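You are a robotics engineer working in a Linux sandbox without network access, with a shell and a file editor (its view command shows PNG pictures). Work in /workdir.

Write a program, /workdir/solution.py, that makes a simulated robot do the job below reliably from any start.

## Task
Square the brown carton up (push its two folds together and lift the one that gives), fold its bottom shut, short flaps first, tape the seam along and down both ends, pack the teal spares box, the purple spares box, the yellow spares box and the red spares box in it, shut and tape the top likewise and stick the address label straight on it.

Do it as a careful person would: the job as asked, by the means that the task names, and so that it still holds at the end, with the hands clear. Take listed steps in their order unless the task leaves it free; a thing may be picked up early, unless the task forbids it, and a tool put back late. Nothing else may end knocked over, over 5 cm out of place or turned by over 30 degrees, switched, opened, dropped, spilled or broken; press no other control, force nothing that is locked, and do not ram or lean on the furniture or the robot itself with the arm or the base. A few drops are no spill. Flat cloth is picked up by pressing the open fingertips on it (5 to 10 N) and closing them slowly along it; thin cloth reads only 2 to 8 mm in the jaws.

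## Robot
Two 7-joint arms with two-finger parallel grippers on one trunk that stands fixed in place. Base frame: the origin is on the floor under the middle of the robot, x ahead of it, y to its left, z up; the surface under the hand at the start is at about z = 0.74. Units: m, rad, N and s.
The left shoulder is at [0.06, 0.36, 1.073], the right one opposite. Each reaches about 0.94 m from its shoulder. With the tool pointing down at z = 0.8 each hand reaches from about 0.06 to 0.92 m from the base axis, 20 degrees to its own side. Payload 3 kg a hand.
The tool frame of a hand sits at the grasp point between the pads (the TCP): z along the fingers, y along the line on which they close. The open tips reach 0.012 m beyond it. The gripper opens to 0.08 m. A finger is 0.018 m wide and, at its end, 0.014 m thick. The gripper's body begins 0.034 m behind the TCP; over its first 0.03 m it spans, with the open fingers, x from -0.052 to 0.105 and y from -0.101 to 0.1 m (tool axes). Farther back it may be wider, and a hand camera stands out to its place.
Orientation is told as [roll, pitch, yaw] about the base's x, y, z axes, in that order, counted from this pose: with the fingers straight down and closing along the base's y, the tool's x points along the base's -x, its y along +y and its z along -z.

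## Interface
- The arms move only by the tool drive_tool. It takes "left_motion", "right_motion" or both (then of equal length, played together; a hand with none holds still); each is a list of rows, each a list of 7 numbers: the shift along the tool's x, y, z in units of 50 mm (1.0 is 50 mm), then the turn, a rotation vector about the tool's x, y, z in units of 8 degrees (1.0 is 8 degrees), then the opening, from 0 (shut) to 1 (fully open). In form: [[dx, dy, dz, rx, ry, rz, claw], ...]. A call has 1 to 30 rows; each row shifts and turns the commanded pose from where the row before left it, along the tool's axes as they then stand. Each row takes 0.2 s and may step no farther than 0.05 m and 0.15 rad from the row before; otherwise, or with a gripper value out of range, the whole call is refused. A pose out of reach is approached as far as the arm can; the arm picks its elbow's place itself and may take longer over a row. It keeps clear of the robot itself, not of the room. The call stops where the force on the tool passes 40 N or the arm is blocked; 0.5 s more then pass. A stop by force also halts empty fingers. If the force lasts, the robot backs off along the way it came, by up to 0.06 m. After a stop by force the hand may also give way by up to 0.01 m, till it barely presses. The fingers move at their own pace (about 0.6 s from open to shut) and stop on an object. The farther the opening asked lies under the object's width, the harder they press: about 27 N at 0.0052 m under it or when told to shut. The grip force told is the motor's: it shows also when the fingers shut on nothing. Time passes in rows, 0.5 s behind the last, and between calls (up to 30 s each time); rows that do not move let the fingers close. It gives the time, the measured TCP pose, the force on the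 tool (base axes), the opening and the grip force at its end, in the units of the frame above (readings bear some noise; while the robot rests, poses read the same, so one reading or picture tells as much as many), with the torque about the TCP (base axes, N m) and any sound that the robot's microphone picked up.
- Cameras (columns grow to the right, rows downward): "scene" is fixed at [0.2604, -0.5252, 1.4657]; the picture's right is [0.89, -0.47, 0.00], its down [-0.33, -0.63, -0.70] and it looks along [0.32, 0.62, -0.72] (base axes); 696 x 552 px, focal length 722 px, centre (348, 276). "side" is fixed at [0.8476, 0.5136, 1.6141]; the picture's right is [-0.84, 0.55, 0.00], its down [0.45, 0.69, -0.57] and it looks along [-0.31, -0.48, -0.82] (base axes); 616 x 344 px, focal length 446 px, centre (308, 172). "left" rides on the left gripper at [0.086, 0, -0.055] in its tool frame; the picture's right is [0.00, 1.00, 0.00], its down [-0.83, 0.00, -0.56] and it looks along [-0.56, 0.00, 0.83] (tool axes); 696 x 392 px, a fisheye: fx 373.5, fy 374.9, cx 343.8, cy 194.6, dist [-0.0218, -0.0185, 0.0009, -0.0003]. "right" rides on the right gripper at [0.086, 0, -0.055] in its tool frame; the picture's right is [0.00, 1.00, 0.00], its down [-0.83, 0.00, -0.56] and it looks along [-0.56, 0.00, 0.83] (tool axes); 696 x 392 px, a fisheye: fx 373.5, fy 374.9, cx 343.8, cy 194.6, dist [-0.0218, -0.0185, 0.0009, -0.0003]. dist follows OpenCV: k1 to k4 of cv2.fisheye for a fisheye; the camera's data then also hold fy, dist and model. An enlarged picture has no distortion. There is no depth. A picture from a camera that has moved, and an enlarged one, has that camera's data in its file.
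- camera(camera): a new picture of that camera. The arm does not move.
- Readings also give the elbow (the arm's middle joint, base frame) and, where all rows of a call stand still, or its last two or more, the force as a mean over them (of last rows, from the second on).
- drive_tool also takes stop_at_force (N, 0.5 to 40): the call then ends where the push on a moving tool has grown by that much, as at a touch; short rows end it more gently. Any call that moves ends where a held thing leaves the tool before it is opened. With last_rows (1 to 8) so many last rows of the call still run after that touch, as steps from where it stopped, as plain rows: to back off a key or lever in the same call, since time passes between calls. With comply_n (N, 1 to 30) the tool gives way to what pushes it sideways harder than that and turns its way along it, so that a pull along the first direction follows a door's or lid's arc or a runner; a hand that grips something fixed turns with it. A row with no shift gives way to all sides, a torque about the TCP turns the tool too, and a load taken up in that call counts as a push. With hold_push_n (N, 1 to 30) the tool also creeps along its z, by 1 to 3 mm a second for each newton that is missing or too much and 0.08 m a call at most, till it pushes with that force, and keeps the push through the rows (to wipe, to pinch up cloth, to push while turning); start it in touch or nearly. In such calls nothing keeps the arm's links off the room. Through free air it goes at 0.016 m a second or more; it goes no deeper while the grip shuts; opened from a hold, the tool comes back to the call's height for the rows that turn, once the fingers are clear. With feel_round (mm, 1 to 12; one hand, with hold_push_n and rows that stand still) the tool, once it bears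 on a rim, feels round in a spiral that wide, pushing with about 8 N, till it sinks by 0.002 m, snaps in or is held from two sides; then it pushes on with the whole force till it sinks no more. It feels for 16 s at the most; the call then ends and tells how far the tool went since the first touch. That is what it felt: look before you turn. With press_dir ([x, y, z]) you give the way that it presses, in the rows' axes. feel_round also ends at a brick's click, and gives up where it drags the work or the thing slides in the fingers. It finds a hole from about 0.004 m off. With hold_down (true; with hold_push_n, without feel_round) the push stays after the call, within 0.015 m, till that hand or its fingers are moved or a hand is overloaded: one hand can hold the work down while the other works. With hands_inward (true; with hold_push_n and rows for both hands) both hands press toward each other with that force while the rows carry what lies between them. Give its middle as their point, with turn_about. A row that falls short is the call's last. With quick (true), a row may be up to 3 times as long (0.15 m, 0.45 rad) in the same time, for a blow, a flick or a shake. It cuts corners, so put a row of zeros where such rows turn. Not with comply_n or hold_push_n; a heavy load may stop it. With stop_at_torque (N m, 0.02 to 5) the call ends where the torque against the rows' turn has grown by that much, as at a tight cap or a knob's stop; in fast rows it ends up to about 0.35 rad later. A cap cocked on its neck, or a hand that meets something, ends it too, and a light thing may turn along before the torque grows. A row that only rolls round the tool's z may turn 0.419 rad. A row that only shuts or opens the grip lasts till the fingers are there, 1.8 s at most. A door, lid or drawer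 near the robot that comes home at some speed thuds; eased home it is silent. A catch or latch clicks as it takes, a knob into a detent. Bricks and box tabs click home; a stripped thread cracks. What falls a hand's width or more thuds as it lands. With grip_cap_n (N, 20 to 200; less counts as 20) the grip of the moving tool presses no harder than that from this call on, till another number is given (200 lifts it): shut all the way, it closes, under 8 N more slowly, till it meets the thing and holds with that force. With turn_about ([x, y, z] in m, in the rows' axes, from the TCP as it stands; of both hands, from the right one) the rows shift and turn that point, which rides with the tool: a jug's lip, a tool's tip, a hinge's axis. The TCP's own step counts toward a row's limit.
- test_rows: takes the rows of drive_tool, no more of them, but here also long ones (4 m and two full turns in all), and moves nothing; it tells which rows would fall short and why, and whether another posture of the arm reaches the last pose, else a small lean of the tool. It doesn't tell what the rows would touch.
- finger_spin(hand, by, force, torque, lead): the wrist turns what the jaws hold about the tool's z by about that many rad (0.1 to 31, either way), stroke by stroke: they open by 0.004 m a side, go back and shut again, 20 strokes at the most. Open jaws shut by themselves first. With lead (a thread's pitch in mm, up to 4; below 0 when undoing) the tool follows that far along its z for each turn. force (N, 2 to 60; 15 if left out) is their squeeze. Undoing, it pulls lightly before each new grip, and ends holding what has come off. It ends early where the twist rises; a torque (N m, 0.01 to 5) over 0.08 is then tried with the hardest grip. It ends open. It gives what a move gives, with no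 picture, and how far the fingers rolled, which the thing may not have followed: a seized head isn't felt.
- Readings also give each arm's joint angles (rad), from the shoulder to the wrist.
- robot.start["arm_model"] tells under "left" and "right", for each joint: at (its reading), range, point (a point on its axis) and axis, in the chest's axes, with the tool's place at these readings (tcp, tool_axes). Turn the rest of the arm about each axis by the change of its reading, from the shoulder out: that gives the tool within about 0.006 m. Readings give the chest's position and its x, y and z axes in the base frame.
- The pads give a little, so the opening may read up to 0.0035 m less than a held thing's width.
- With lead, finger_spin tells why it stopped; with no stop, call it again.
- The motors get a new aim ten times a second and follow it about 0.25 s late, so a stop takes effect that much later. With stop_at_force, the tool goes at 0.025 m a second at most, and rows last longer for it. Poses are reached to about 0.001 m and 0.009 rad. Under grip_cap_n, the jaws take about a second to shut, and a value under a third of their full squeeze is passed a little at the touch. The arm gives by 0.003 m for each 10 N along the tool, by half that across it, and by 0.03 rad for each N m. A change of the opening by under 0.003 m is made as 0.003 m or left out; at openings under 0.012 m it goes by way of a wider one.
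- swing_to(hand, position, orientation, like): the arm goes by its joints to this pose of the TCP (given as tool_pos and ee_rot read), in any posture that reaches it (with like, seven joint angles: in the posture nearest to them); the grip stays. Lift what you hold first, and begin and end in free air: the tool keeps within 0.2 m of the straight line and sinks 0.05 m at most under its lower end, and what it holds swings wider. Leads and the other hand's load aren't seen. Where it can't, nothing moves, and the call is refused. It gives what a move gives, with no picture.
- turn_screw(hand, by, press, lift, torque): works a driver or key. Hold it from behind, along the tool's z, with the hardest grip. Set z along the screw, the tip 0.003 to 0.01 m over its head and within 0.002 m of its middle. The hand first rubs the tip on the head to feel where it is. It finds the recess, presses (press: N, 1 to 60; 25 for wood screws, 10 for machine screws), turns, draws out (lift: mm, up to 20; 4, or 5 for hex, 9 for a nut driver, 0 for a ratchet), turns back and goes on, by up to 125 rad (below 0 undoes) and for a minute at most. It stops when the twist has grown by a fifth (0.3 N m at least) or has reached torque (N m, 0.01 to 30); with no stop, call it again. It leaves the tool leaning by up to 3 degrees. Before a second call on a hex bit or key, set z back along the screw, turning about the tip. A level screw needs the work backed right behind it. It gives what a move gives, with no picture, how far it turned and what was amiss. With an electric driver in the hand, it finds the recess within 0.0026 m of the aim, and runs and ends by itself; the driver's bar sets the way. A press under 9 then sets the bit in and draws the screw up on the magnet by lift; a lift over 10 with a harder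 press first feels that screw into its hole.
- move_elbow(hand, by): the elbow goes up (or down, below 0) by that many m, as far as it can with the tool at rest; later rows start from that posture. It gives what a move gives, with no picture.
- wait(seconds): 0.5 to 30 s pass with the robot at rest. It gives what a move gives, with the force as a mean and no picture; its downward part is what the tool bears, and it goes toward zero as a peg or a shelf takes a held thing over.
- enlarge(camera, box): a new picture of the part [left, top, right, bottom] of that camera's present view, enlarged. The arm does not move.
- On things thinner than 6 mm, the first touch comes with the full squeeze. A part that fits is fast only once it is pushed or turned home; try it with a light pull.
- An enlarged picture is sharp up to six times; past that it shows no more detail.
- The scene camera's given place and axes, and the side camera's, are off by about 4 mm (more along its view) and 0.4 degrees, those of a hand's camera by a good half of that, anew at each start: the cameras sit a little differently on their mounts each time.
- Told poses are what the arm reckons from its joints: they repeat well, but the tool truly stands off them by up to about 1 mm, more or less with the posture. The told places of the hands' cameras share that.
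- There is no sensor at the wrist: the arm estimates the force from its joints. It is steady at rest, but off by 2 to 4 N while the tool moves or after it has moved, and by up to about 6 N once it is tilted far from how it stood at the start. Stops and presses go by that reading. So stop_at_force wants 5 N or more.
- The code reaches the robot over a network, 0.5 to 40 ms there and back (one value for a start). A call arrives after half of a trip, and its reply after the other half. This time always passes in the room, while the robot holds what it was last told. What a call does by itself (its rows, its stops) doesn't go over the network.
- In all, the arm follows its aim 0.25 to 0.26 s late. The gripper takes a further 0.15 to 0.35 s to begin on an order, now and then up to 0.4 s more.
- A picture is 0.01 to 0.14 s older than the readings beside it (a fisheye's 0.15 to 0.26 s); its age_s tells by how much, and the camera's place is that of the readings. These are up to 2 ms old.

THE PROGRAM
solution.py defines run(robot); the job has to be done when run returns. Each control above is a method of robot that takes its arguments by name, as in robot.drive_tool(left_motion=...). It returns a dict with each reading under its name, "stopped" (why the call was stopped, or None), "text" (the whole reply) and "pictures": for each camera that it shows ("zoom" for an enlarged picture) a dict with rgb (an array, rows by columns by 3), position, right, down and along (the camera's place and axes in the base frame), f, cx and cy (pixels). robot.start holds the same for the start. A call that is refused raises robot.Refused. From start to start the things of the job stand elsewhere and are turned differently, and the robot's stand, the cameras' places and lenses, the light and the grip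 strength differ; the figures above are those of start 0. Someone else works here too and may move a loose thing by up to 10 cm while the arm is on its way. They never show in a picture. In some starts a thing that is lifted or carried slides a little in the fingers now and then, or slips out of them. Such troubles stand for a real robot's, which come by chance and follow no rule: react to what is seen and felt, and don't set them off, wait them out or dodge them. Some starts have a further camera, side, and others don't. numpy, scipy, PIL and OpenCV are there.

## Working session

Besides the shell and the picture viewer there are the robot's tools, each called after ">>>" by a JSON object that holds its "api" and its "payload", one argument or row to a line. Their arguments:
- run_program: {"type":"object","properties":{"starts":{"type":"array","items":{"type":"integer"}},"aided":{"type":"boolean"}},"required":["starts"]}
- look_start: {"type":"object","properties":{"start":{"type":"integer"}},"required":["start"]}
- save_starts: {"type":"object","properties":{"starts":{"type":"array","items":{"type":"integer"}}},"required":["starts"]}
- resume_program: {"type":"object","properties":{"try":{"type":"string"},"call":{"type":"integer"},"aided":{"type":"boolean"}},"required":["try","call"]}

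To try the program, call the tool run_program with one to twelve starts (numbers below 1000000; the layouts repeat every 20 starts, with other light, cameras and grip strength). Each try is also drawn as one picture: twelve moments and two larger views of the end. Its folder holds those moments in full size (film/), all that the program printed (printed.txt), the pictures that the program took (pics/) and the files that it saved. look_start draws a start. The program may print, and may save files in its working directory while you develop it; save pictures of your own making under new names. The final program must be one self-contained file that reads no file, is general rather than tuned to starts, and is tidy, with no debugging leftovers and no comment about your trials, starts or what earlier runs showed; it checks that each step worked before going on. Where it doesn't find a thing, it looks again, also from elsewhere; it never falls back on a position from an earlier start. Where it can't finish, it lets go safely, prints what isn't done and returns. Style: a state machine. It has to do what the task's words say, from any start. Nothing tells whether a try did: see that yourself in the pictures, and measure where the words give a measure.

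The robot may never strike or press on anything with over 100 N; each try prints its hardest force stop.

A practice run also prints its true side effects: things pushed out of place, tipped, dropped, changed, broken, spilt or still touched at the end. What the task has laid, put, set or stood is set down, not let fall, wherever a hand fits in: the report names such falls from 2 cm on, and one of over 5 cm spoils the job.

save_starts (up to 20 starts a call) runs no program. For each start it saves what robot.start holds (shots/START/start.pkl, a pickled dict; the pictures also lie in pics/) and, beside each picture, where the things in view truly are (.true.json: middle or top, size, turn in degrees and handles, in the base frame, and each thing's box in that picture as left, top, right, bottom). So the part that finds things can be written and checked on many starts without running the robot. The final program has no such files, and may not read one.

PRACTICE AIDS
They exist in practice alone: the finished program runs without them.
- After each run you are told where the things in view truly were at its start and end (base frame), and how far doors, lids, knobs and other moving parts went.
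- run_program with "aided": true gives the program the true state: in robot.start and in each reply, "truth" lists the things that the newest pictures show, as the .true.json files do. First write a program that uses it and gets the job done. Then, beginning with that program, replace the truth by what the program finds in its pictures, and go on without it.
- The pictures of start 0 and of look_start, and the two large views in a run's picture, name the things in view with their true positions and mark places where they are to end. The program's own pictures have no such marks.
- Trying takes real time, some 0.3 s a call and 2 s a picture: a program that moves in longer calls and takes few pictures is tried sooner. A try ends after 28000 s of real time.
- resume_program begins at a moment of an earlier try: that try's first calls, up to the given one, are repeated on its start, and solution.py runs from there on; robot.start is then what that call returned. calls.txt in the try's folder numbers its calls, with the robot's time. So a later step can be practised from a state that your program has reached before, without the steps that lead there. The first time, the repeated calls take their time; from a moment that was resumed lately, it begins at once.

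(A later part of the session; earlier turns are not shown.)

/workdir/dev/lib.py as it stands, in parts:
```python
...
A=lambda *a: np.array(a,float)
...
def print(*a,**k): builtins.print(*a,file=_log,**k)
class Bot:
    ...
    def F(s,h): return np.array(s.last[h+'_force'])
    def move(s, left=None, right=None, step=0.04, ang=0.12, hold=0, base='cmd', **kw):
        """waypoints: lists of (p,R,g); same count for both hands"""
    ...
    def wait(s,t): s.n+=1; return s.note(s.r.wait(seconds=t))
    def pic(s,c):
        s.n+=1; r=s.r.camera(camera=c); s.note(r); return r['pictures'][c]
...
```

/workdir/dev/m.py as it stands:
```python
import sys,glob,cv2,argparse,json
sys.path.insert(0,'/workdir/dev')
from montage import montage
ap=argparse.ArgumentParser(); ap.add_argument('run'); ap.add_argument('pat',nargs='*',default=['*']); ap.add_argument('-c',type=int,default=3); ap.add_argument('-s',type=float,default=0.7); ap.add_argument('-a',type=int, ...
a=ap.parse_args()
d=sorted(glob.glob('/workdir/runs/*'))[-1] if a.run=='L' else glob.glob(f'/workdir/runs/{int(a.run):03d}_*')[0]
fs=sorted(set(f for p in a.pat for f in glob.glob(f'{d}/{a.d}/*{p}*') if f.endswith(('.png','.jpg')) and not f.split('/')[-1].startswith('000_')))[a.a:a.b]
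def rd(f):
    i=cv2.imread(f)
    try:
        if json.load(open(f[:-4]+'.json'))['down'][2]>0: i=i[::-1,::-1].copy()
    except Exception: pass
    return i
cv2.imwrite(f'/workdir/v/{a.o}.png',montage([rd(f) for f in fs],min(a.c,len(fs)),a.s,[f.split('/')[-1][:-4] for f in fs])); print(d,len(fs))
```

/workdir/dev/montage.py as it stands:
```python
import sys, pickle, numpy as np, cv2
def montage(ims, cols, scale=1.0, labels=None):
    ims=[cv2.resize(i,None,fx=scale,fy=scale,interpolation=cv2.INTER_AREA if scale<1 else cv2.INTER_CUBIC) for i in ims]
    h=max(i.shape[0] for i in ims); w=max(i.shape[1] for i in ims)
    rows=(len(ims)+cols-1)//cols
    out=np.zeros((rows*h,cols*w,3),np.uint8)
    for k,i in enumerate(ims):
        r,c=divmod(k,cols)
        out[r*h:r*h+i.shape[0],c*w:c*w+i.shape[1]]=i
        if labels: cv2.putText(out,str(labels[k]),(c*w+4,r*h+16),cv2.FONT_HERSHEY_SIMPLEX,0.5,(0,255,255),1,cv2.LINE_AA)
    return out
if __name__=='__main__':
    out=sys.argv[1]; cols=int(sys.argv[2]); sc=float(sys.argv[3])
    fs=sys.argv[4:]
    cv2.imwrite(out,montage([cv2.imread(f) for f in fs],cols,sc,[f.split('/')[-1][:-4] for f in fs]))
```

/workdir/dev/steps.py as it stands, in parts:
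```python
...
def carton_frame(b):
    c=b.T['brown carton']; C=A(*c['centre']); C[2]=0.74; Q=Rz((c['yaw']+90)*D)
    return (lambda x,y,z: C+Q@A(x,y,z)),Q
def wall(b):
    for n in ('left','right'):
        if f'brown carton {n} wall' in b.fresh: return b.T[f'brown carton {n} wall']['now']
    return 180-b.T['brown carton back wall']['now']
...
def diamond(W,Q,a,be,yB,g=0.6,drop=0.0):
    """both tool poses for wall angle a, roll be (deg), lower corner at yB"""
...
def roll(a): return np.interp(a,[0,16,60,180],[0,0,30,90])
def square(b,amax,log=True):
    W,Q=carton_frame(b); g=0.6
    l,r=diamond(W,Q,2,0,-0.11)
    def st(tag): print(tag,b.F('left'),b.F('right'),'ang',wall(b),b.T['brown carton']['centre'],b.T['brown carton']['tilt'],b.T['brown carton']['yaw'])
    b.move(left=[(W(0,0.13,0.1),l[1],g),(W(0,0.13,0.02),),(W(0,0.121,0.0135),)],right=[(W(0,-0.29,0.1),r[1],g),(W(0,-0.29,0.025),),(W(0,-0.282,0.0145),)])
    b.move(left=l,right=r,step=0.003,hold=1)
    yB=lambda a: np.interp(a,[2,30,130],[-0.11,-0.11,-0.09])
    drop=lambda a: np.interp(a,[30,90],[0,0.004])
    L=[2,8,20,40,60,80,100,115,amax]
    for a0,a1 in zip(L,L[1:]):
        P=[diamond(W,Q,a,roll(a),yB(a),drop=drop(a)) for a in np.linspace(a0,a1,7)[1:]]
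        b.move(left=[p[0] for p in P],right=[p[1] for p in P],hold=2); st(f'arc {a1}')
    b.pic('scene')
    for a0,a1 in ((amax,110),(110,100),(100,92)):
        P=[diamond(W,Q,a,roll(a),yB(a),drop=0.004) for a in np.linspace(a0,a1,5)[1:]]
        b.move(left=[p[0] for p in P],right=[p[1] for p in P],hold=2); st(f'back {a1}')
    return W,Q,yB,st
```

>>> {"api": "run_program", "payload": {
  "starts": [19],
  "aided": true
}}

```text
start 19: the program ran to its end; ended at 34 s after 19 calls; force stops 0; side effects: spares right is still touched; spares left is still touched; picture: runs/013_start19/film.png
truly, at the start (base frame, m): brown carton middle [0.573, -0.035, 0.742], turned -90.0 degrees; teal spares box middle [0.604, 0.352, 0.76], turned 169.0 degrees; brown carton inside top [0.528, -0.035, 0.823], turned -90.0 degrees; purple spares box middle [0.569, 0.201, 0.761], turned 141.0 degrees; yellow spares box middle [0.436, 0.169, 0.756], turned 78.0 degrees; red spares box middle [0.763, 0.076, 0.752], turned 166.0 degrees; address label middle [0.73, 0.215, 0.815], turned -90.0 degrees; brown carton back wall middle [0.573, -0.195, 0.751], turned to 178.0 degrees (shut 90.0, open 0.0); brown carton back top flap middle [0.664, -0.195, 0.751], turned to 0.0 degrees (shut 90.0, open 0.0); brown carton back bottom flap middle [0.482, -0.195, 0.751], turned to 0.0 degrees (shut 90.0, open 0.0); brown carton front top flap middle [0.664, -0.035, 0.742], turned to 0.0 degrees (shut 90.0, open 0.0); brown carton left wall middle [0.573, -0.005, 0.748], turned to 2.0 degrees (shut 90.0, open 0.0); brown carton left top flap middle [0.66, -0.005, 0.748], turned to 0.0 degrees (shut 90.0, open 0.0); red tape gun middle [0.604, -0.441, 0.769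], turned 10.0 degrees; brown carton front bottom flap middle [0.482, -0.035, 0.742], turned to 0.0 degrees (shut 90.0, open 0.0); brown carton left bottom flap middle [0.486, -0.005, 0.748], turned to 0.0 degrees (shut 90.0, open 0.0)
truly, at the end (base frame, m): brown carton middle [0.573, -0.046, 0.8], turned -90.0 degrees; teal spares box middle [0.604, 0.352, 0.76], turned 169.0 degrees; brown carton inside top [0.529, -0.09, 0.869], turned -90.0 degrees; purple spares box middle [0.569, 0.201, 0.761], turned 141.0 degrees; yellow spares box middle [0.436, 0.169, 0.756], turned 78.0 degrees; red spares box middle [0.763, 0.076, 0.752], turned 166.0 degrees; address label middle [0.73, 0.215, 0.815], turned -90.0 degrees; brown carton left wall middle [0.573, -0.019, 0.909], turned to 68.0 degrees (shut 90.0, open 0.0); brown carton right wall middle [0.573, -0.206, 0.788], turned to 68.0 degrees (shut 90.0, open 0.0); brown carton back wall middle [0.573, -0.178, 0.897], turned to 112.0 degrees (shut 90.0, open 0.0); brown carton left bottom flap middle [0.486, -0.018, 0.909], turned to 0.0 degrees (shut 90.0, open 0.0); brown carton left top flap middle [0.661, -0.019, 0.909], turned to 0.0 degrees (shut 90.0, open 0.0); brown carton right bottom flap middle [0.486, -0.206, 0.788], turned to -0.0 degrees (shut 90.0, open 0.0); brown carton right top flap middle [0.661, -0.206, 0.788], turned to -0.0 degrees (shut 90.0, open 0.0); brown carton back bottom flap middle [0.482, -0.178, 0.897], turned to 0.0 degrees (shut 90.0, open 0.0); brown carton back top flap middle [0.664, -0.178, 0.897], turned to 0.0 degrees (shut 90.0, open 0.0)
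truly, parts that move: brown carton back wall turns from 90 (shut) to 0 (open) degrees: 178 at the start, 50.9 to 178 on the way, 112 at the end; brown carton back top flap turns from 90 (shut) to 0 (open) degrees: 0 at the start, 0 to 0 on the way, 0 at the end; brown carton back bottom flap turns from 90 (shut) to 0 (open) degrees: 0 at the start, 0 to 0 on the way, 0 at the end; brown carton front top flap turns from 90 (shut) to 0 (open) degrees: 0 at the start, 0 to 0 on the way, 0 at the end; brown carton left wall turns from 90 (shut) to 0 (open) degrees: 2 at the start, 2 to 129.1 on the way, 68 at the end; brown carton left top flap turns from 90 (shut) to 0 (open) degrees: 0 at the start, 0 to 0 on the way, 0 at the end; brown carton front bottom flap turns from 90 (shut) to 0 (open) degrees: 0 at the start, 0 to 0 on the way, 0 at the end; brown carton left bottom flap turns from 90 (shut) to 0 (open) degrees: 0 at the start, 0 to 0 on the way, 0 at the end
```

```bash
cd /workdir && dev/L | grep -v off;  python3 dev/m.py L -c 4 -s 0.8
```

```text
arc 8 [-0.9 21.1  2.3] [  2.1 -23.6   0.6] ang 8.0 [0.574, -0.034, 0.742] 0 -90.0
arc 20 [ 0.   7.2 -2.4] [ 1.1 -7.9  0.5] ang 18.7 [0.573, -0.034, 0.748] 2 -90.0
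arc 40 [ 0.   4.4 -1.1] [ 0.5 -5.   0.8] ang 40.0 [0.574, -0.037, 0.772] 16 -90.0
arc 60 [ 0.   3.8 -0.7] [ 2.2 -5.   1.7] ang 58.9 [0.574, -0.042, 0.795] 29 -90.0
arc 80 [0.3 4.5 1.2] [ 2.8 -6.   2.1] ang 78.1 [0.574, -0.049, 0.81] 39 -90.0
arc 100 [0.  3.1 0.2] [ 0.9 -3.6  1.6] ang 98.5 [0.574, -0.061, 0.822] 48 -90.0
arc 115 [-0.7  1.9  0.3] [ 1.8 -1.3 -0.9] ang 113.1 [0.574, -0.07, 0.831] 55 -90.0
arc 130 [-0.4  2.   1.4] [ 2.  -1.2 -0.2] ang 129.1 [0.574, -0.081, 0.837] 61 -90.0
back 110 [ 0.8 -1.2  2.1] [ 2.2 -0.4  0.8] ang 108.5 [0.574, -0.067, 0.828] 52 -90.0
back 100 [ 0.2 -1.7  1.6] [ 1.2 -1.5  0.2] ang 98.5 [0.573, -0.061, 0.822] 48 -90.0
back 92 [ 1.1 -0.2  1. ] [ 1.9 -1.6  0.5] ang 90.9 [0.573, -0.056, 0.818] 44 -90.0
back 86 [-0.4 -0.9  1.3] [ 1.2 -1.3  0. ] ang 85.2 [0.574, -0.054, 0.813] 41 -90.0
back 80 [-0.3 -0.1  2.1] [ 1.6 -1.3  1.2] ang 79.4 [0.573, -0.051, 0.809] 38 -90.0
back 74 [ 1. -1.  1.] [ 2.6 -1.9  1.8] ang 73.4 [0.574, -0.049, 0.805] 35 -90.0
back 68 [ 0.  -0.8  1.4] [ 0.6 -0.5  2.4] ang 68.0 [0.573, -0.046, 0.8] 32 -90.0
/workdir/runs/013_start19 2
```

View /workdir/v/m.png

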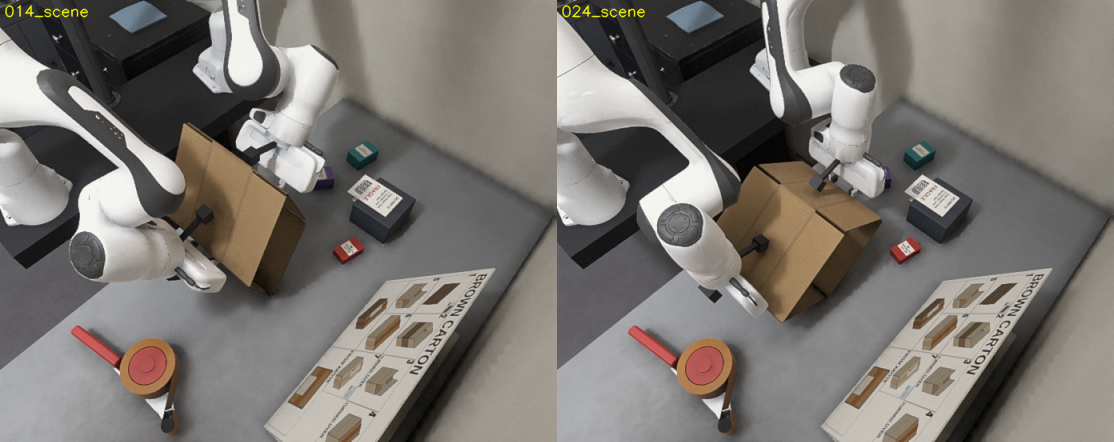

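```bash
cd /workdir && python3 - <<'EOF'
s=open('dev/steps.py').read()
s=s[:s.index("def square(")]+'''def square(b,amax,ret=90):
    W,Q=carton_frame(b); g=0.6
    l,r=diamond(W,Q,2,0,-0.11)
    def st(tag): print(tag,b.F('left'),b.F('right'),'ang',wall(b),b.T['brown carton']['centre'],b.T['brown carton']['tilt'],b.T['brown carton']['yaw'])
    b.move(left=[(W(0,0.13,0.1),l[1],g),(W(0,0.13,0.02),),(W(0,0.121,0.0135),)],right=[(W(0,-0.29,0.1),r[1],g),(W(0,-0.29,0.025),),(W(0,-0.282,0.0145),)])
    b.move(left=l,right=r,step=0.003,hold=1)
    yB=lambda a: np.interp(a,[2,30,130],[-0.11,-0.11,-0.13])
    drop=lambda a: np.interp(a,[30,90],[0,0.003])
    def run(P,tag): b.move(left=[p[0] for p in P],right=[p[1] for p in P],hold=2); st(tag)
    for a0,a1,n in ((2,20,12),(20,amax,26)):
        run([diamond(W,Q,a,roll(a),yB(a),drop=drop(a)) for a in np.linspace(a0,a1,n+1)[1:]],f'arc {a1}')
    run([diamond(W,Q,a,roll(a),yB(amax),drop=0.003) for a in np.linspace(amax,100,8)[1:]],'back')
    run([diamond(W,Q,np.interp(u,[0,1],[100,ret]),np.interp(u,[0,1],[50,9]),np.interp(u,[0,1],[yB(amax),-0.18]),drop=0.003) for u in np.linspace(0,1,16)[1:]],'down')
    b.pic('scene')
    b.move(left=(b.cmd['left'][0]+Q@A(0,0.02,-0.004),),step=0.004,hold=2); st('left off')
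    b.move(left=(b.cmd['left'][0]+Q@A(0,0.05,0.1),),right=(b.cmd['right'][0]+Q@A(0,-0.05,0.03),),step=0.01,hold=2); st('right off')
    b.wait(10); st('10 s'); b.pic('scene')
'''
open('dev/steps.py','w').write(s)
EOF
cat > solution.py <<'EOF'
import sys; sys.path.insert(0,'/workdir/dev')
from steps import *
def run(robot):
    b = Bot(robot)
    square(b,130)
EOF
```

```text
(no output)
```

>>> {"api": "run_program", "payload": {
  "starts": [19],
  "aided": true
}}

```text
start 19: the program ran to its end; ended at 38 s after 11 calls; force stops 0; side effects: none; picture: runs/014_start19/film.png
truly, at the start (base frame, m): brown carton middle [0.573, -0.035, 0.742], turned -90.0 degrees; teal spares box middle [0.604, 0.352, 0.76], turned 169.0 degrees; brown carton inside top [0.528, -0.035, 0.823], turned -90.0 degrees; purple spares box middle [0.569, 0.201, 0.761], turned 141.0 degrees; yellow spares box middle [0.436, 0.169, 0.756], turned 78.0 degrees; red spares box middle [0.763, 0.076, 0.752], turned 166.0 degrees; address label middle [0.73, 0.215, 0.815], turned -90.0 degrees; brown carton back wall middle [0.573, -0.195, 0.751], turned to 178.0 degrees (shut 90.0, open 0.0); brown carton back top flap middle [0.664, -0.195, 0.751], turned to 0.0 degrees (shut 90.0, open 0.0); brown carton back bottom flap middle [0.482, -0.195, 0.751], turned to 0.0 degrees (shut 90.0, open 0.0); brown carton front top flap middle [0.664, -0.035, 0.742], turned to 0.0 degrees (shut 90.0, open 0.0); brown carton left wall middle [0.573, -0.005, 0.748], turned to 2.0 degrees (shut 90.0, open 0.0); brown carton left top flap middle [0.66, -0.005, 0.748], turned to 0.0 degrees (shut 90.0, open 0.0); red tape gun middle [0.604, -0.441, 0.769], turned 10.0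 degrees; brown carton front bottom flap middle [0.482, -0.035, 0.742], turned to 0.0 degrees (shut 90.0, open 0.0); brown carton left bottom flap middle [0.486, -0.005, 0.748], turned to 0.0 degrees (shut 90.0, open 0.0)
truly, at the end (base frame, m): brown carton middle [0.573, -0.081, 0.742], turned -90.0 degrees; teal spares box middle [0.604, 0.352, 0.76], turned 169.0 degrees; brown carton inside top [0.529, -0.081, 0.823], turned -90.0 degrees; purple spares box middle [0.569, 0.201, 0.761], turned 141.0 degrees; yellow spares box middle [0.436, 0.169, 0.756], turned 78.0 degrees; red spares box middle [0.763, 0.076, 0.752], turned 166.0 degrees; address label middle [0.73, 0.215, 0.815], turned -90.0 degrees; brown carton left wall middle [0.573, -0.004, 0.817], turned to 64.2 degrees (shut 90.0, open 0.0); brown carton left bottom flap middle [0.486, -0.004, 0.817], turned to 0.0 degrees (shut 90.0, open 0.0); brown carton left top flap middle [0.661, -0.004, 0.817], turned to 0.0 degrees (shut 90.0, open 0.0); brown carton right wall middle [0.573, -0.227, 0.815], turned to 64.2 degrees (shut 90.0, open 0.0); brown carton back wall middle [0.573, -0.15, 0.89], turned to 115.8 degrees (shut 90.0, open 0.0); brown carton right bottom flap middle [0.486, -0.227, 0.815], turned to -0.0 degrees (shut 90.0, open 0.0); brown carton right top flap middle [0.661, -0.227, 0.815], turned to -0.0 degrees (shut 90.0, open 0.0); brown carton back bottom flap middle [0.482, -0.15, 0.89], turned to 0.0 degrees (shut 90.0, open 0.0); brown carton back top flap middle [0.665, -0.15, 0.89], turned to 0.0 degrees (shut 90.0, open 0.0)
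truly, parts that move: brown carton back wall turns from 90 (shut) to 0 (open) degrees: 178 at the start, 51.8 to 178 on the way, 115.8 at the end; brown carton back top flap turns from 90 (shut) to 0 (open) degrees: 0 at the start, 0 to 0 on the way, 0 at the end; brown carton back bottom flap turns from 90 (shut) to 0 (open) degrees: 0 at the start, 0 to 0 on the way, 0 at the end; brown carton front top flap turns from 90 (shut) to 0 (open) degrees: 0 at the start, 0 to 0 on the way, 0 at the end; brown carton left wall turns from 90 (shut) to 0 (open) degrees: 2 at the start, 2 to 128.2 on the way, 64.2 at the end; brown carton left top flap turns from 90 (shut) to 0 (open) degrees: 0 at the start, 0 to 0 on the way, 0 at the end; brown carton front bottom flap turns from 90 (shut) to 0 (open) degrees: 0 at the start, 0 to 0 on the way, -0 at the end; brown carton left bottom flap turns from 90 (shut) to 0 (open) degrees: 0 at the start, 0 to 0 on the way, 0 at the end
```

```bash
cd /workdir && dev/L | grep -v '  off';  python3 dev/m.py L -c 4 -s 0.8
```

```text
arc 20 [-0.9  6.7 -2.7] [ 1.  -7.1  1.2] ang 18.3 [0.574, -0.034, 0.748] 2 -90.0
arc 130 [-1.2  4.8  6.6] [ 1.5 -1.7 -0.5] ang 128.2 [0.574, -0.115, 0.84] 64 -90.0
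back [ 1.4 -0.2  2.2] [ 2.4 -0.2  0.1] ang 98.8 [0.574, -0.094, 0.823] 48 -90.0
down [ 0.8 -2.1  3. ] [ 1.4 -0.3  0.7] ang 88.4 [0.574, -0.104, 0.756] 8 -90.0
left off [ 0.3 -2.6  0.9] [ 1.3 -0.7  0.6] ang 80.1 [0.574, -0.085, 0.754] 6 -90.0
right off [ 0.2 -2.4  1. ] [1.2 0.  0.5] ang 64.2 [0.573, -0.081, 0.742] 0 -90.0
10 s [ 0.2 -2.3  0.9] [1.3 0.  0.4] ang 64.2 [0.573, -0.081, 0.742] 0 -90.0
/workdir/runs/014_start19 2
```

View /workdir/v/m.png

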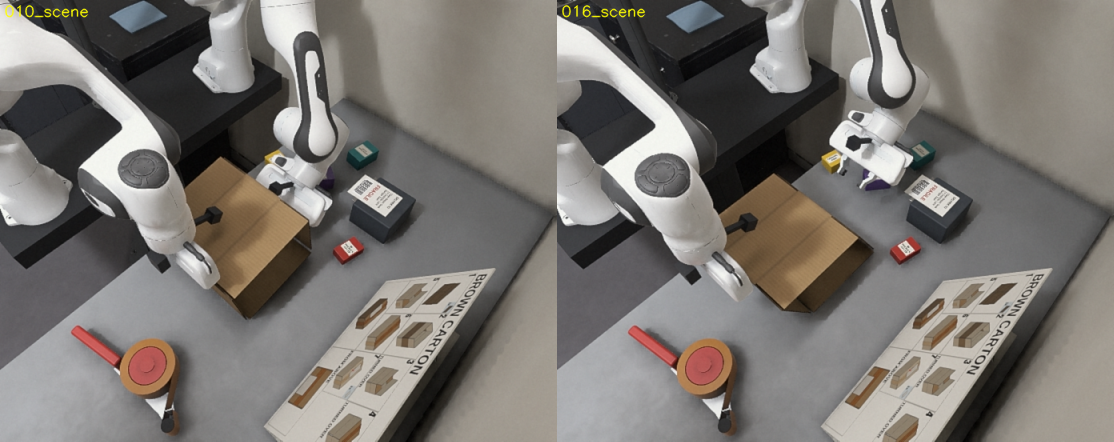

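```bash
cd /workdir; ls; ls dev; cat solution.py; cat dev/lib0.py dev/lib.py dev/steps.py
```

```text
dev
pics
runs
shots
solution.py
start0
v
L
__pycache__
kin.py
lib.py
lib0.py
m.py
meas1.py
montage.py
steps.py
import sys; sys.path.insert(0,'/workdir/dev')
from steps import *
def run(robot):
    b = Bot(robot)
    square(b,130)
import numpy as np, cv2, json, pickle
from scipy.spatial.transform import Rotation as Rot
R0 = np.diag([-1.0, 1.0, -1.0])
def rpy2R(e): return Rot.from_euler('xyz', e).as_matrix() @ R0
def R2rpy(R): return Rot.from_matrix(R @ R0).as_euler('xyz')
def Rz(a): return Rot.from_euler('z', a).as_matrix()
def Ry(a): return Rot.from_euler('y', a).as_matrix()
def Rx(a): return Rot.from_euler('x', a).as_matrix()
D = np.pi/180
class Bot:
    def __init__(s, robot):
        s.r = robot; s.last = robot.start
        s.grip = {h: min(1.0, s.last[h+'_grip_width']/0.08) for h in ('left','right')}
    def pose(s, h): return np.array(s.last[h+'_tool_pos']), rpy2R(s.last[h+'_ee_rot'])
    def rows(s, h, wps, step=0.045, ang=0.14):
        p, R = s.pose(h); out=[]
        for (q, Q, g) in wps:
            q = p if q is None else np.array(q, float); Q = R if Q is None else Q
            if g is not None: s.grip[h]=g
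            rv = Rot.from_matrix(R.T@Q).as_rotvec()
            n = max(1, int(np.ceil(np.linalg.norm(q-p)/step)), int(np.ceil(np.linalg.norm(rv)/ang)))
            d = (q-p)/n; dR = Rot.from_rotvec(rv/n).as_matrix()
            for i in range(n):
                out.append([*(R.T@d/0.05), *(rv/n/(8*D)), s.grip[h]]); R = R@dR
            p = q; R = Q
        return [[float(x) for x in r] for r in out]
    def go(s, h, p=None, R=None, g=None, step=0.045, ang=0.14, **kw):
        rows = s.rows(h, [(p,R,g)], step, ang)
        for i in range(0,len(rows),30):
            s.last = s.r.drive_tool(**{h+'_motion': rows[i:i+30]}, **kw)
            if s.last['stopped']: print('STOP', s.last['stopped']); break
        return s.last
CAM_T = np.array([0.086,0,-0.055])
def cam_pose(target, dist, yaw, pitch, off=-12*D):
    """tool pose so that the camera looks at target (off: target this far above picture centre)"""
    R = Rz(yaw)@Ry(pitch)@R0
    a = 34.3*D+off
    d = R@np.array([-np.sin(a),0,np.cos(a)])
    return np.array(target)-dist*d-R@CAM_T, R
def proj(pic, P):
    P=np.asarray(P,float); q=P-np.array(pic['position'])
    x,y,z=q@np.array(pic['right']),q@np.array(pic['down']),q@np.array(pic['along'])
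    if pic.get('model')=='fisheye':
        r=np.hypot(x,y); th=np.arctan2(r,z); k=pic['dist']
        td=th*(1+k[0]*th**2+k[1]*th**4+k[2]*th**6+k[3]*th**8); s=td/np.maximum(r,1e-9)
        return np.stack([pic['f']*x*s+pic['cx'],pic['fy']*y*s+pic['cy']],-1)
    return np.stack([pic['f']*x/z+pic['cx'],pic.get('fy',pic['f'])*y/z+pic['cy']],-1)
def ray(pic, uv):
    uv=np.asarray(uv,float); x=(uv[...,0]-pic['cx'])/pic['f']; y=(uv[...,1]-pic['cy'])/pic.get('fy',pic['f'])
    if pic.get('model')=='fisheye':
        td=np.hypot(x,y); th=td.copy(); k=pic['dist']
        for _ in range(8): th=td/(1+k[0]*th**2+k[1]*th**4+k[2]*th**6+k[3]*th**8)
        s=np.sin(th)/np.maximum(td,1e-9); x,y,z=x*s,y*s,np.cos(th)
    else: z=np.ones_like(x)
    d=x[...,None]*np.array(pic['right'])+y[...,None]*np.array(pic['down'])+z[...,None]*np.array(pic['along'])
    return d/np.linalg.norm(d,axis=-1,keepdims=True)
def onplane(pic, uv, z):
    d=ray(pic,uv); p=np.array(pic['position']); return p+d*((z-p[2])/d[...,2])[...,None]
def loadpic(f):
    p=json.load(open(f[:-4]+'.json')); p['rgb']=cv2.imread(f)[...,::-1].copy(); return p
def zoom(robot, h, P, w):
    pic=robot.camera(camera=h)['pictures'][h]
    u,v=proj(pic,P); H,W=pic['rgb'].shape[:2]; hh=w*H/W
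    l=np.clip(u-w/2,0,W-w); t=np.clip(v-hh/2,0,H-hh)
    return robot.enlarge(camera=h, box=[int(l),int(t),int(l+w),int(t+hh)])
import sys; sys.path.insert(0,'/workdir/dev')
import numpy as np, cv2, json, pickle, time
from scipy.spatial.transform import Rotation as Rot
from lib0 import R0,rpy2R,R2rpy,Rx,Ry,Rz,D,cam_pose,proj,ray,onplane,loadpic,CAM_T
np.set_printoptions(precision=4,suppress=True,linewidth=200)
A=lambda *a: np.array(a,float)
HANDS=('left','right')
def axis_rot(ax,a): ax=np.asarray(ax,float); return Rot.from_rotvec(ax/np.linalg.norm(ax)*a).as_matrix()
def frame(z,x=None,y=None):
    z=np.asarray(z,float); z=z/np.linalg.norm(z)
    if x is not None:
        x=np.asarray(x,float); x=x-z*(x@z); x/=np.linalg.norm(x); y=np.cross(z,x)
    else:
        y=np.asarray(y,float); y=y-z*(y@z); y/=np.linalg.norm(y); x=np.cross(y,z)
    return np.stack([x,y,z],1)
import os
_log=open('log.txt','a',buffering=1) if '/runs/' in os.getcwd() else sys.stdout
import builtins
def print(*a,**k): builtins.print(*a,file=_log,**k)
class Bot:
    def __init__(s, robot):
        s.r = robot; s.last = robot.start; s.T={}
        s.grip = {h: (1.0 if s.last[h+'_grip_width']>0.078 else 0.0 if s.last[h+'_gripper_force']>5 else s.last[h+'_grip_width']/0.08) for h in HANDS}
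        s.cmd = {h: s.pose(h) for h in HANDS}; s.note(s.last); s.n=0
    def note(s,r):
        s.last=r if 'time' in r else s.last
        s.fresh=set()
        for t in r.get('truth') or []: s.T[t['name']]=t; s.fresh.add(t['name'])
        return r
    def pose(s, h): return np.array(s.last[h+'_tool_pos']), rpy2R(s.last[h+'_ee_rot'])
    def F(s,h): return np.array(s.last[h+'_force'])
    def move(s, left=None, right=None, step=0.04, ang=0.12, hold=0, base='cmd', **kw):
        """waypoints: lists of (p,R,g); same count for both hands"""
        W={h:(w if isinstance(w,list) else [w]) for h,w in (('left',left),('right',right)) if w is not None}
        cur={h:(s.pose(h) if base=='meas' else s.cmd[h]) for h in W}; rows={h:[] for h in W}
        for k in range(max(len(w) for w in W.values())):
            seg={}; n=1
            for h in W:
                w=W[h][min(k,len(W[h])-1)]; w=tuple(w)+(None,)*(3-len(w))
                p,R=cur[h]; q=p if w[0] is None else np.array(w[0],float); Q=R if w[1] is None else w[1]
                if w[2] is not None: s.grip[h]=w[2]
                rv=Rot.from_matrix(R.T@Q).as_rotvec(); seg[h]=(q,Q,rv)
                n=max(n,int(np.ceil(np.linalg.norm(q-p)/step-1e-6)),int(np.ceil(np.linalg.norm(rv)/ang-1e-6)))
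            for h in W:
                p,R=cur[h]; q,Q,rv=seg[h]; d=(q-p)/n; dR=Rot.from_rotvec(rv/n).as_matrix()
                for i in range(n):
                    rows[h].append([float(x) for x in (*(R.T@d/0.05),*(rv/n/(8*D)),s.grip[h])]); R=R@dR
                cur[h]=(q,Q)
        for h in W: rows[h]+= [[0,0,0,0,0,0,float(s.grip[h])]]*hold
        N=len(next(iter(rows.values())))
        for i in range(0,N,30):
            s.note(s.r.drive_tool(**{h+'_motion':rows[h][i:i+30] for h in W},**kw)); s.n+=1
            if s.last['stopped']:
                print('STOP',s.last['stopped'][:90])
                for h in W: cur[h]=s.pose(h)
                break
        for h in W: s.cmd[h]=cur[h]
        for h in W:
            e=np.linalg.norm(s.pose(h)[0]-cur[h][0]); a=np.linalg.norm(Rot.from_matrix(s.pose(h)[1].T@cur[h][1]).as_rotvec())
            if e>0.008 or a>0.06: print(f'  off {h} {e:.3f} {a:.2f}',[l for l in s.last['text'].split('\n') if ':' not in l or 'short' in l or 'sound' in l])
        return s.last
    def go(s,h,p=None,R=None,g=None,**kw): return s.move(**{h:(p,R,g)},**kw)
    def swing(s,h,p,R,like=None):
        kw={} if like is None else dict(like=[float(x) for x in like])
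        s.note(s.r.swing_to(hand=h,position=[float(x) for x in p],orientation=[float(x) for x in R2rpy(R)],**kw)); s.cmd[h]=(np.array(p),R); s.n+=1
    def wait(s,t): s.n+=1; return s.note(s.r.wait(seconds=t))
    def pic(s,c):
        s.n+=1; r=s.r.camera(camera=c); s.note(r); return r['pictures'][c]
    def zoom(s,c,P,w):
        p=s.r.start['pictures'][c] if c in('scene','side') else s.pic(c)
        u,v=proj(p,P); H,W=p['rgb'].shape[:2]; w=min(w,H)
        l=np.clip(u-w/2,0,W-w); t=np.clip(v-w/2,0,H-w); s.n+=1
        return s.r.enlarge(camera=c,box=[int(l),int(t),int(l+w),int(t+w)])['pictures']['zoom']
    def ang(s):
        o=[]
        for n in ['right wall','left wall','back wall']+[f'{a} {b} flap' for b in('bottom','top') for a in ('left','right','front','back')]:
            k='brown carton '+n; t=s.T.get(k)
            o.append(''.join(w[0] for w in n.split()[:2])+('='+f"{t['now']:.4g}" if t and k in s.fresh else '?'))
        c=s.T.get('brown carton')
        return ' '.join(o)+(f" C={c['centre']} yaw {c['yaw']} tilt {c['tilt']}" if c else '')
    def show(s,tag,hands=HANDS,carton=True):
        L=s.last
        print(f"[{s.n}|{L['time']:.0f}s] {tag}:",' '.join(f"{h[0].upper()} p={np.round(L[h+'_tool_pos'],3).tolist()} F={L[h+'_force']} w={L[h+'_grip_width']}" for h in hands), ('| '+s.ang()) if carton else '',[l for l in L['text'].split('\n') if 'sound' in l or 'heard' in l] or '')
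from lib import *
def carton_frame(b):
    c=b.T['brown carton']; C=A(*c['centre']); C[2]=0.74; Q=Rz((c['yaw']+90)*D)
    return (lambda x,y,z: C+Q@A(x,y,z)),Q
def wall(b):
    for n in ('left','right'):
        if f'brown carton {n} wall' in b.fresh: return b.T[f'brown carton {n} wall']['now']
    return 180-b.T['brown carton back wall']['now']
ROLLER=A(0.141,-0.050,0.0); BLADE=A(0.130,-0.0245,0); HANDLE_Y=-0.017
def gun_frame(b):
    t=b.T['red tape gun']; G=A(*t['centre']); return G,Rz(t['yaw']*D)
def gunstate(b):
    t=b.T['red tape gun']; p,R=b.pose('right')
    return f"gun{'' if 'red tape gun' in b.fresh else '(stale)'} c={np.round(R.T@(A(*t['centre'])-p)*1000)} F={b.F('right')} T={b.last['right_wrist_torque']}"
EDGE=A(0.009,0,0.012)
def diamond(W,Q,a,be,yB,g=0.6,drop=0.0):
    """both tool poses for wall angle a, roll be (deg), lower corner at yB"""
    pre=np.interp(a,[2,8,20,40,70],[0.013,0.011,0.004,0.002,0.001]); t=0.0035
    al,ar=be*D,(a-be)*D
    zB=t*max(np.cos(al),np.cos(ar))
    out=[]
    for s,l,own,oth,d in ((1,0.22,al,ar,0.002+drop),(-1,0.16,ar,al,0.007+drop)):
        lean=np.clip(oth/D-27,0,60)
        R=Q@Rx(-s*lean*D)@Rz(s*90*D)@R0
        y=yB+s*(l*np.cos(own)+t*np.sin(max(own,oth))-pre); z=zB+l*np.sin(own)-d
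        out.append((W(0,y,z)-R@EDGE,R,g))
    return out
def roll(a): return np.interp(a,[0,16,60,180],[0,0,30,90])
def square(b,amax,ret=90):
    W,Q=carton_frame(b); g=0.6
    l,r=diamond(W,Q,2,0,-0.11)
    def st(tag): print(tag,b.F('left'),b.F('right'),'ang',wall(b),b.T['brown carton']['centre'],b.T['brown carton']['tilt'],b.T['brown carton']['yaw'])
    b.move(left=[(W(0,0.13,0.1),l[1],g),(W(0,0.13,0.02),),(W(0,0.121,0.0135),)],right=[(W(0,-0.29,0.1),r[1],g),(W(0,-0.29,0.025),),(W(0,-0.282,0.0145),)])
    b.move(left=l,right=r,step=0.003,hold=1)
    yB=lambda a: np.interp(a,[2,30,130],[-0.11,-0.11,-0.13])
    drop=lambda a: np.interp(a,[30,90],[0,0.003])
    def run(P,tag): b.move(left=[p[0] for p in P],right=[p[1] for p in P],hold=2); st(tag)
    for a0,a1,n in ((2,20,12),(20,amax,26)):
        run([diamond(W,Q,a,roll(a),yB(a),drop=drop(a)) for a in np.linspace(a0,a1,n+1)[1:]],f'arc {a1}')
    run([diamond(W,Q,a,roll(a),yB(amax),drop=0.003) for a in np.linspace(amax,100,8)[1:]],'back')
    run([diamond(W,Q,np.interp(u,[0,1],[100,ret]),np.interp(u,[0,1],[50,9]),np.interp(u,[0,1],[yB(amax),-0.18]),drop=0.003) for u in np.linspace(0,1,16)[1:]],'down')
    b.pic('scene')
    b.move(left=(b.cmd['left'][0]+Q@A(0,0.02,-0.004),),step=0.004,hold=2); st('left off')
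    b.move(left=(b.cmd['left'][0]+Q@A(0,0.05,0.1),),right=(b.cmd['right'][0]+Q@A(0,-0.05,0.03),),step=0.01,hold=2); st('right off')
    b.wait(10); st('10 s'); b.pic('scene')
```

```bash
cd /workdir; cat dev/kin.py dev/m.py dev/L; ls start0 start0/pics; ls runs 2>/dev/null | tail -20
```

```text
import numpy as np, pickle
from scipy.spatial.transform import Rotation as Rot
_s=pickle.load(open('/workdir/shots/19/start.pkl','rb'))
def _rot(a,t):
    K=np.array([[0,-a[2],a[1]],[a[2],0,-a[0]],[-a[1],a[0],0]]); return np.eye(3)+np.sin(t)*K+(1-np.cos(t))*K@K
class Arm:
    def __init__(s,h,start=_s):
        m=start['arm_model'][h]; s.q0=np.array(m['at']); s.lim=np.array(m['range']); o=np.array(start['chest position'])
        s.P=np.array(m['point'])+o; s.A=np.array(m['axis']); s.A/=np.linalg.norm(s.A,axis=1,keepdims=True)
        s.t=np.array(m['tcp'])+o; s.R=np.array(m['tool_axes']).T; u,_,v=np.linalg.svd(s.R); s.R=u@v
    def fk(s,q):
        R=np.eye(3); t=np.zeros(3); P=[];Ax=[]
        for i in range(7):
            P.append(R@s.P[i]+t); Ax.append(R@s.A[i])
            Q=_rot(s.A[i],q[i]-s.q0[i]); t=t+R@(s.P[i]-Q@s.P[i]); R=R@Q
        return R@s.t+t,R@s.R,np.array(P),np.array(Ax)
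    def ik(s,p,R,q,it=60,centre=0.15):
        q=np.array(q,float); mid=s.lim.mean(1); hw=(s.lim[:,1]-s.lim[:,0])/2
        for k in range(it):
            t,Q,P,Ax=s.fk(q); e=np.r_[p-t,0.3*Rot.from_matrix(R@Q.T).as_rotvec()]
            J=np.vstack([np.cross(Ax,t-P).T,0.3*Ax.T]); Ji=J.T@np.linalg.inv(J@J.T+1e-4*np.eye(6))
            x=(q-mid)/hw; g=-centre*x**5*(k<it-8)
            dq=Ji@e+(np.eye(7)-Ji@J)@g; n=np.abs(dq).max()
            q=np.clip(q+dq*min(1,0.3/max(n,1e-9)),s.lim[:,0],s.lim[:,1])
            if n<1e-4: break
        return q,np.linalg.norm(e)
    def margin(s,q): return np.minimum(q-s.lim[:,0],s.lim[:,1]-q).min()
    def sols(s,p,R,n=30,seed=0):
        rng=np.random.default_rng(seed); out=[]
        for _ in range(n):
            q,e=s.ik(np.array(p,float),R,rng.uniform(s.lim[:,0],s.lim[:,1])*[.6,.5,.6,1,1,1,1],it=120)
            if e<2e-3 and all(np.abs(q-o).max()>0.8 for o in out): out.append(q)
        return sorted(out,key=lambda q:-s.margin(q))
ARM={h:Arm(h) for h in('left','right')}
import sys,glob,cv2,argparse,json
sys.path.insert(0,'/workdir/dev')
from montage import montage
ap=argparse.ArgumentParser(); ap.add_argument('run'); ap.add_argument('pat',nargs='*',default=['*']); ap.add_argument('-c',type=int,default=3); ap.add_argument('-s',type=float,default=0.7); ap.add_argument('-a',type=int,default=0); ap.add_argument('-b',type=int,default=None); ap.add_argument('-d',default='pics'); ap.add_argument('-o',default='m')
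a=ap.parse_args()
d=sorted(glob.glob('/workdir/runs/*'))[-1] if a.run=='L' else glob.glob(f'/workdir/runs/{int(a.run):03d}_*')[0]
fs=sorted(set(f for p in a.pat for f in glob.glob(f'{d}/{a.d}/*{p}*') if f.endswith(('.png','.jpg')) and not f.split('/')[-1].startswith('000_')))[a.a:a.b]
def rd(f):
    i=cv2.imread(f)
    try:
        if json.load(open(f[:-4]+'.json'))['down'][2]>0: i=i[::-1,::-1].copy()
    except Exception: pass
    return i
cv2.imwrite(f'/workdir/v/{a.o}.png',montage([rd(f) for f in fs],min(a.c,len(fs)),a.s,[f.split('/')[-1][:-4] for f in fs])); print(d,len(fs))
#!/bin/bash
d=$(ls -d /workdir/runs/* | tail -1); [ -n "$1" ] && d=$(ls -d /workdir/runs/$(printf %03d $1)_*); cat $d/log.txt
start0:
pics

start0/pics:
000_left.json
000_left.png
000_right.json
000_right.png
000_scene.json
000_scene.png
000_side.json
000_side.png
002_start0
003_start0
004_start0
005_start19
006_start19
007_start19
008_start19
009_start19
010_start19
011_start19
012_start19
013_start19
014_start19
```

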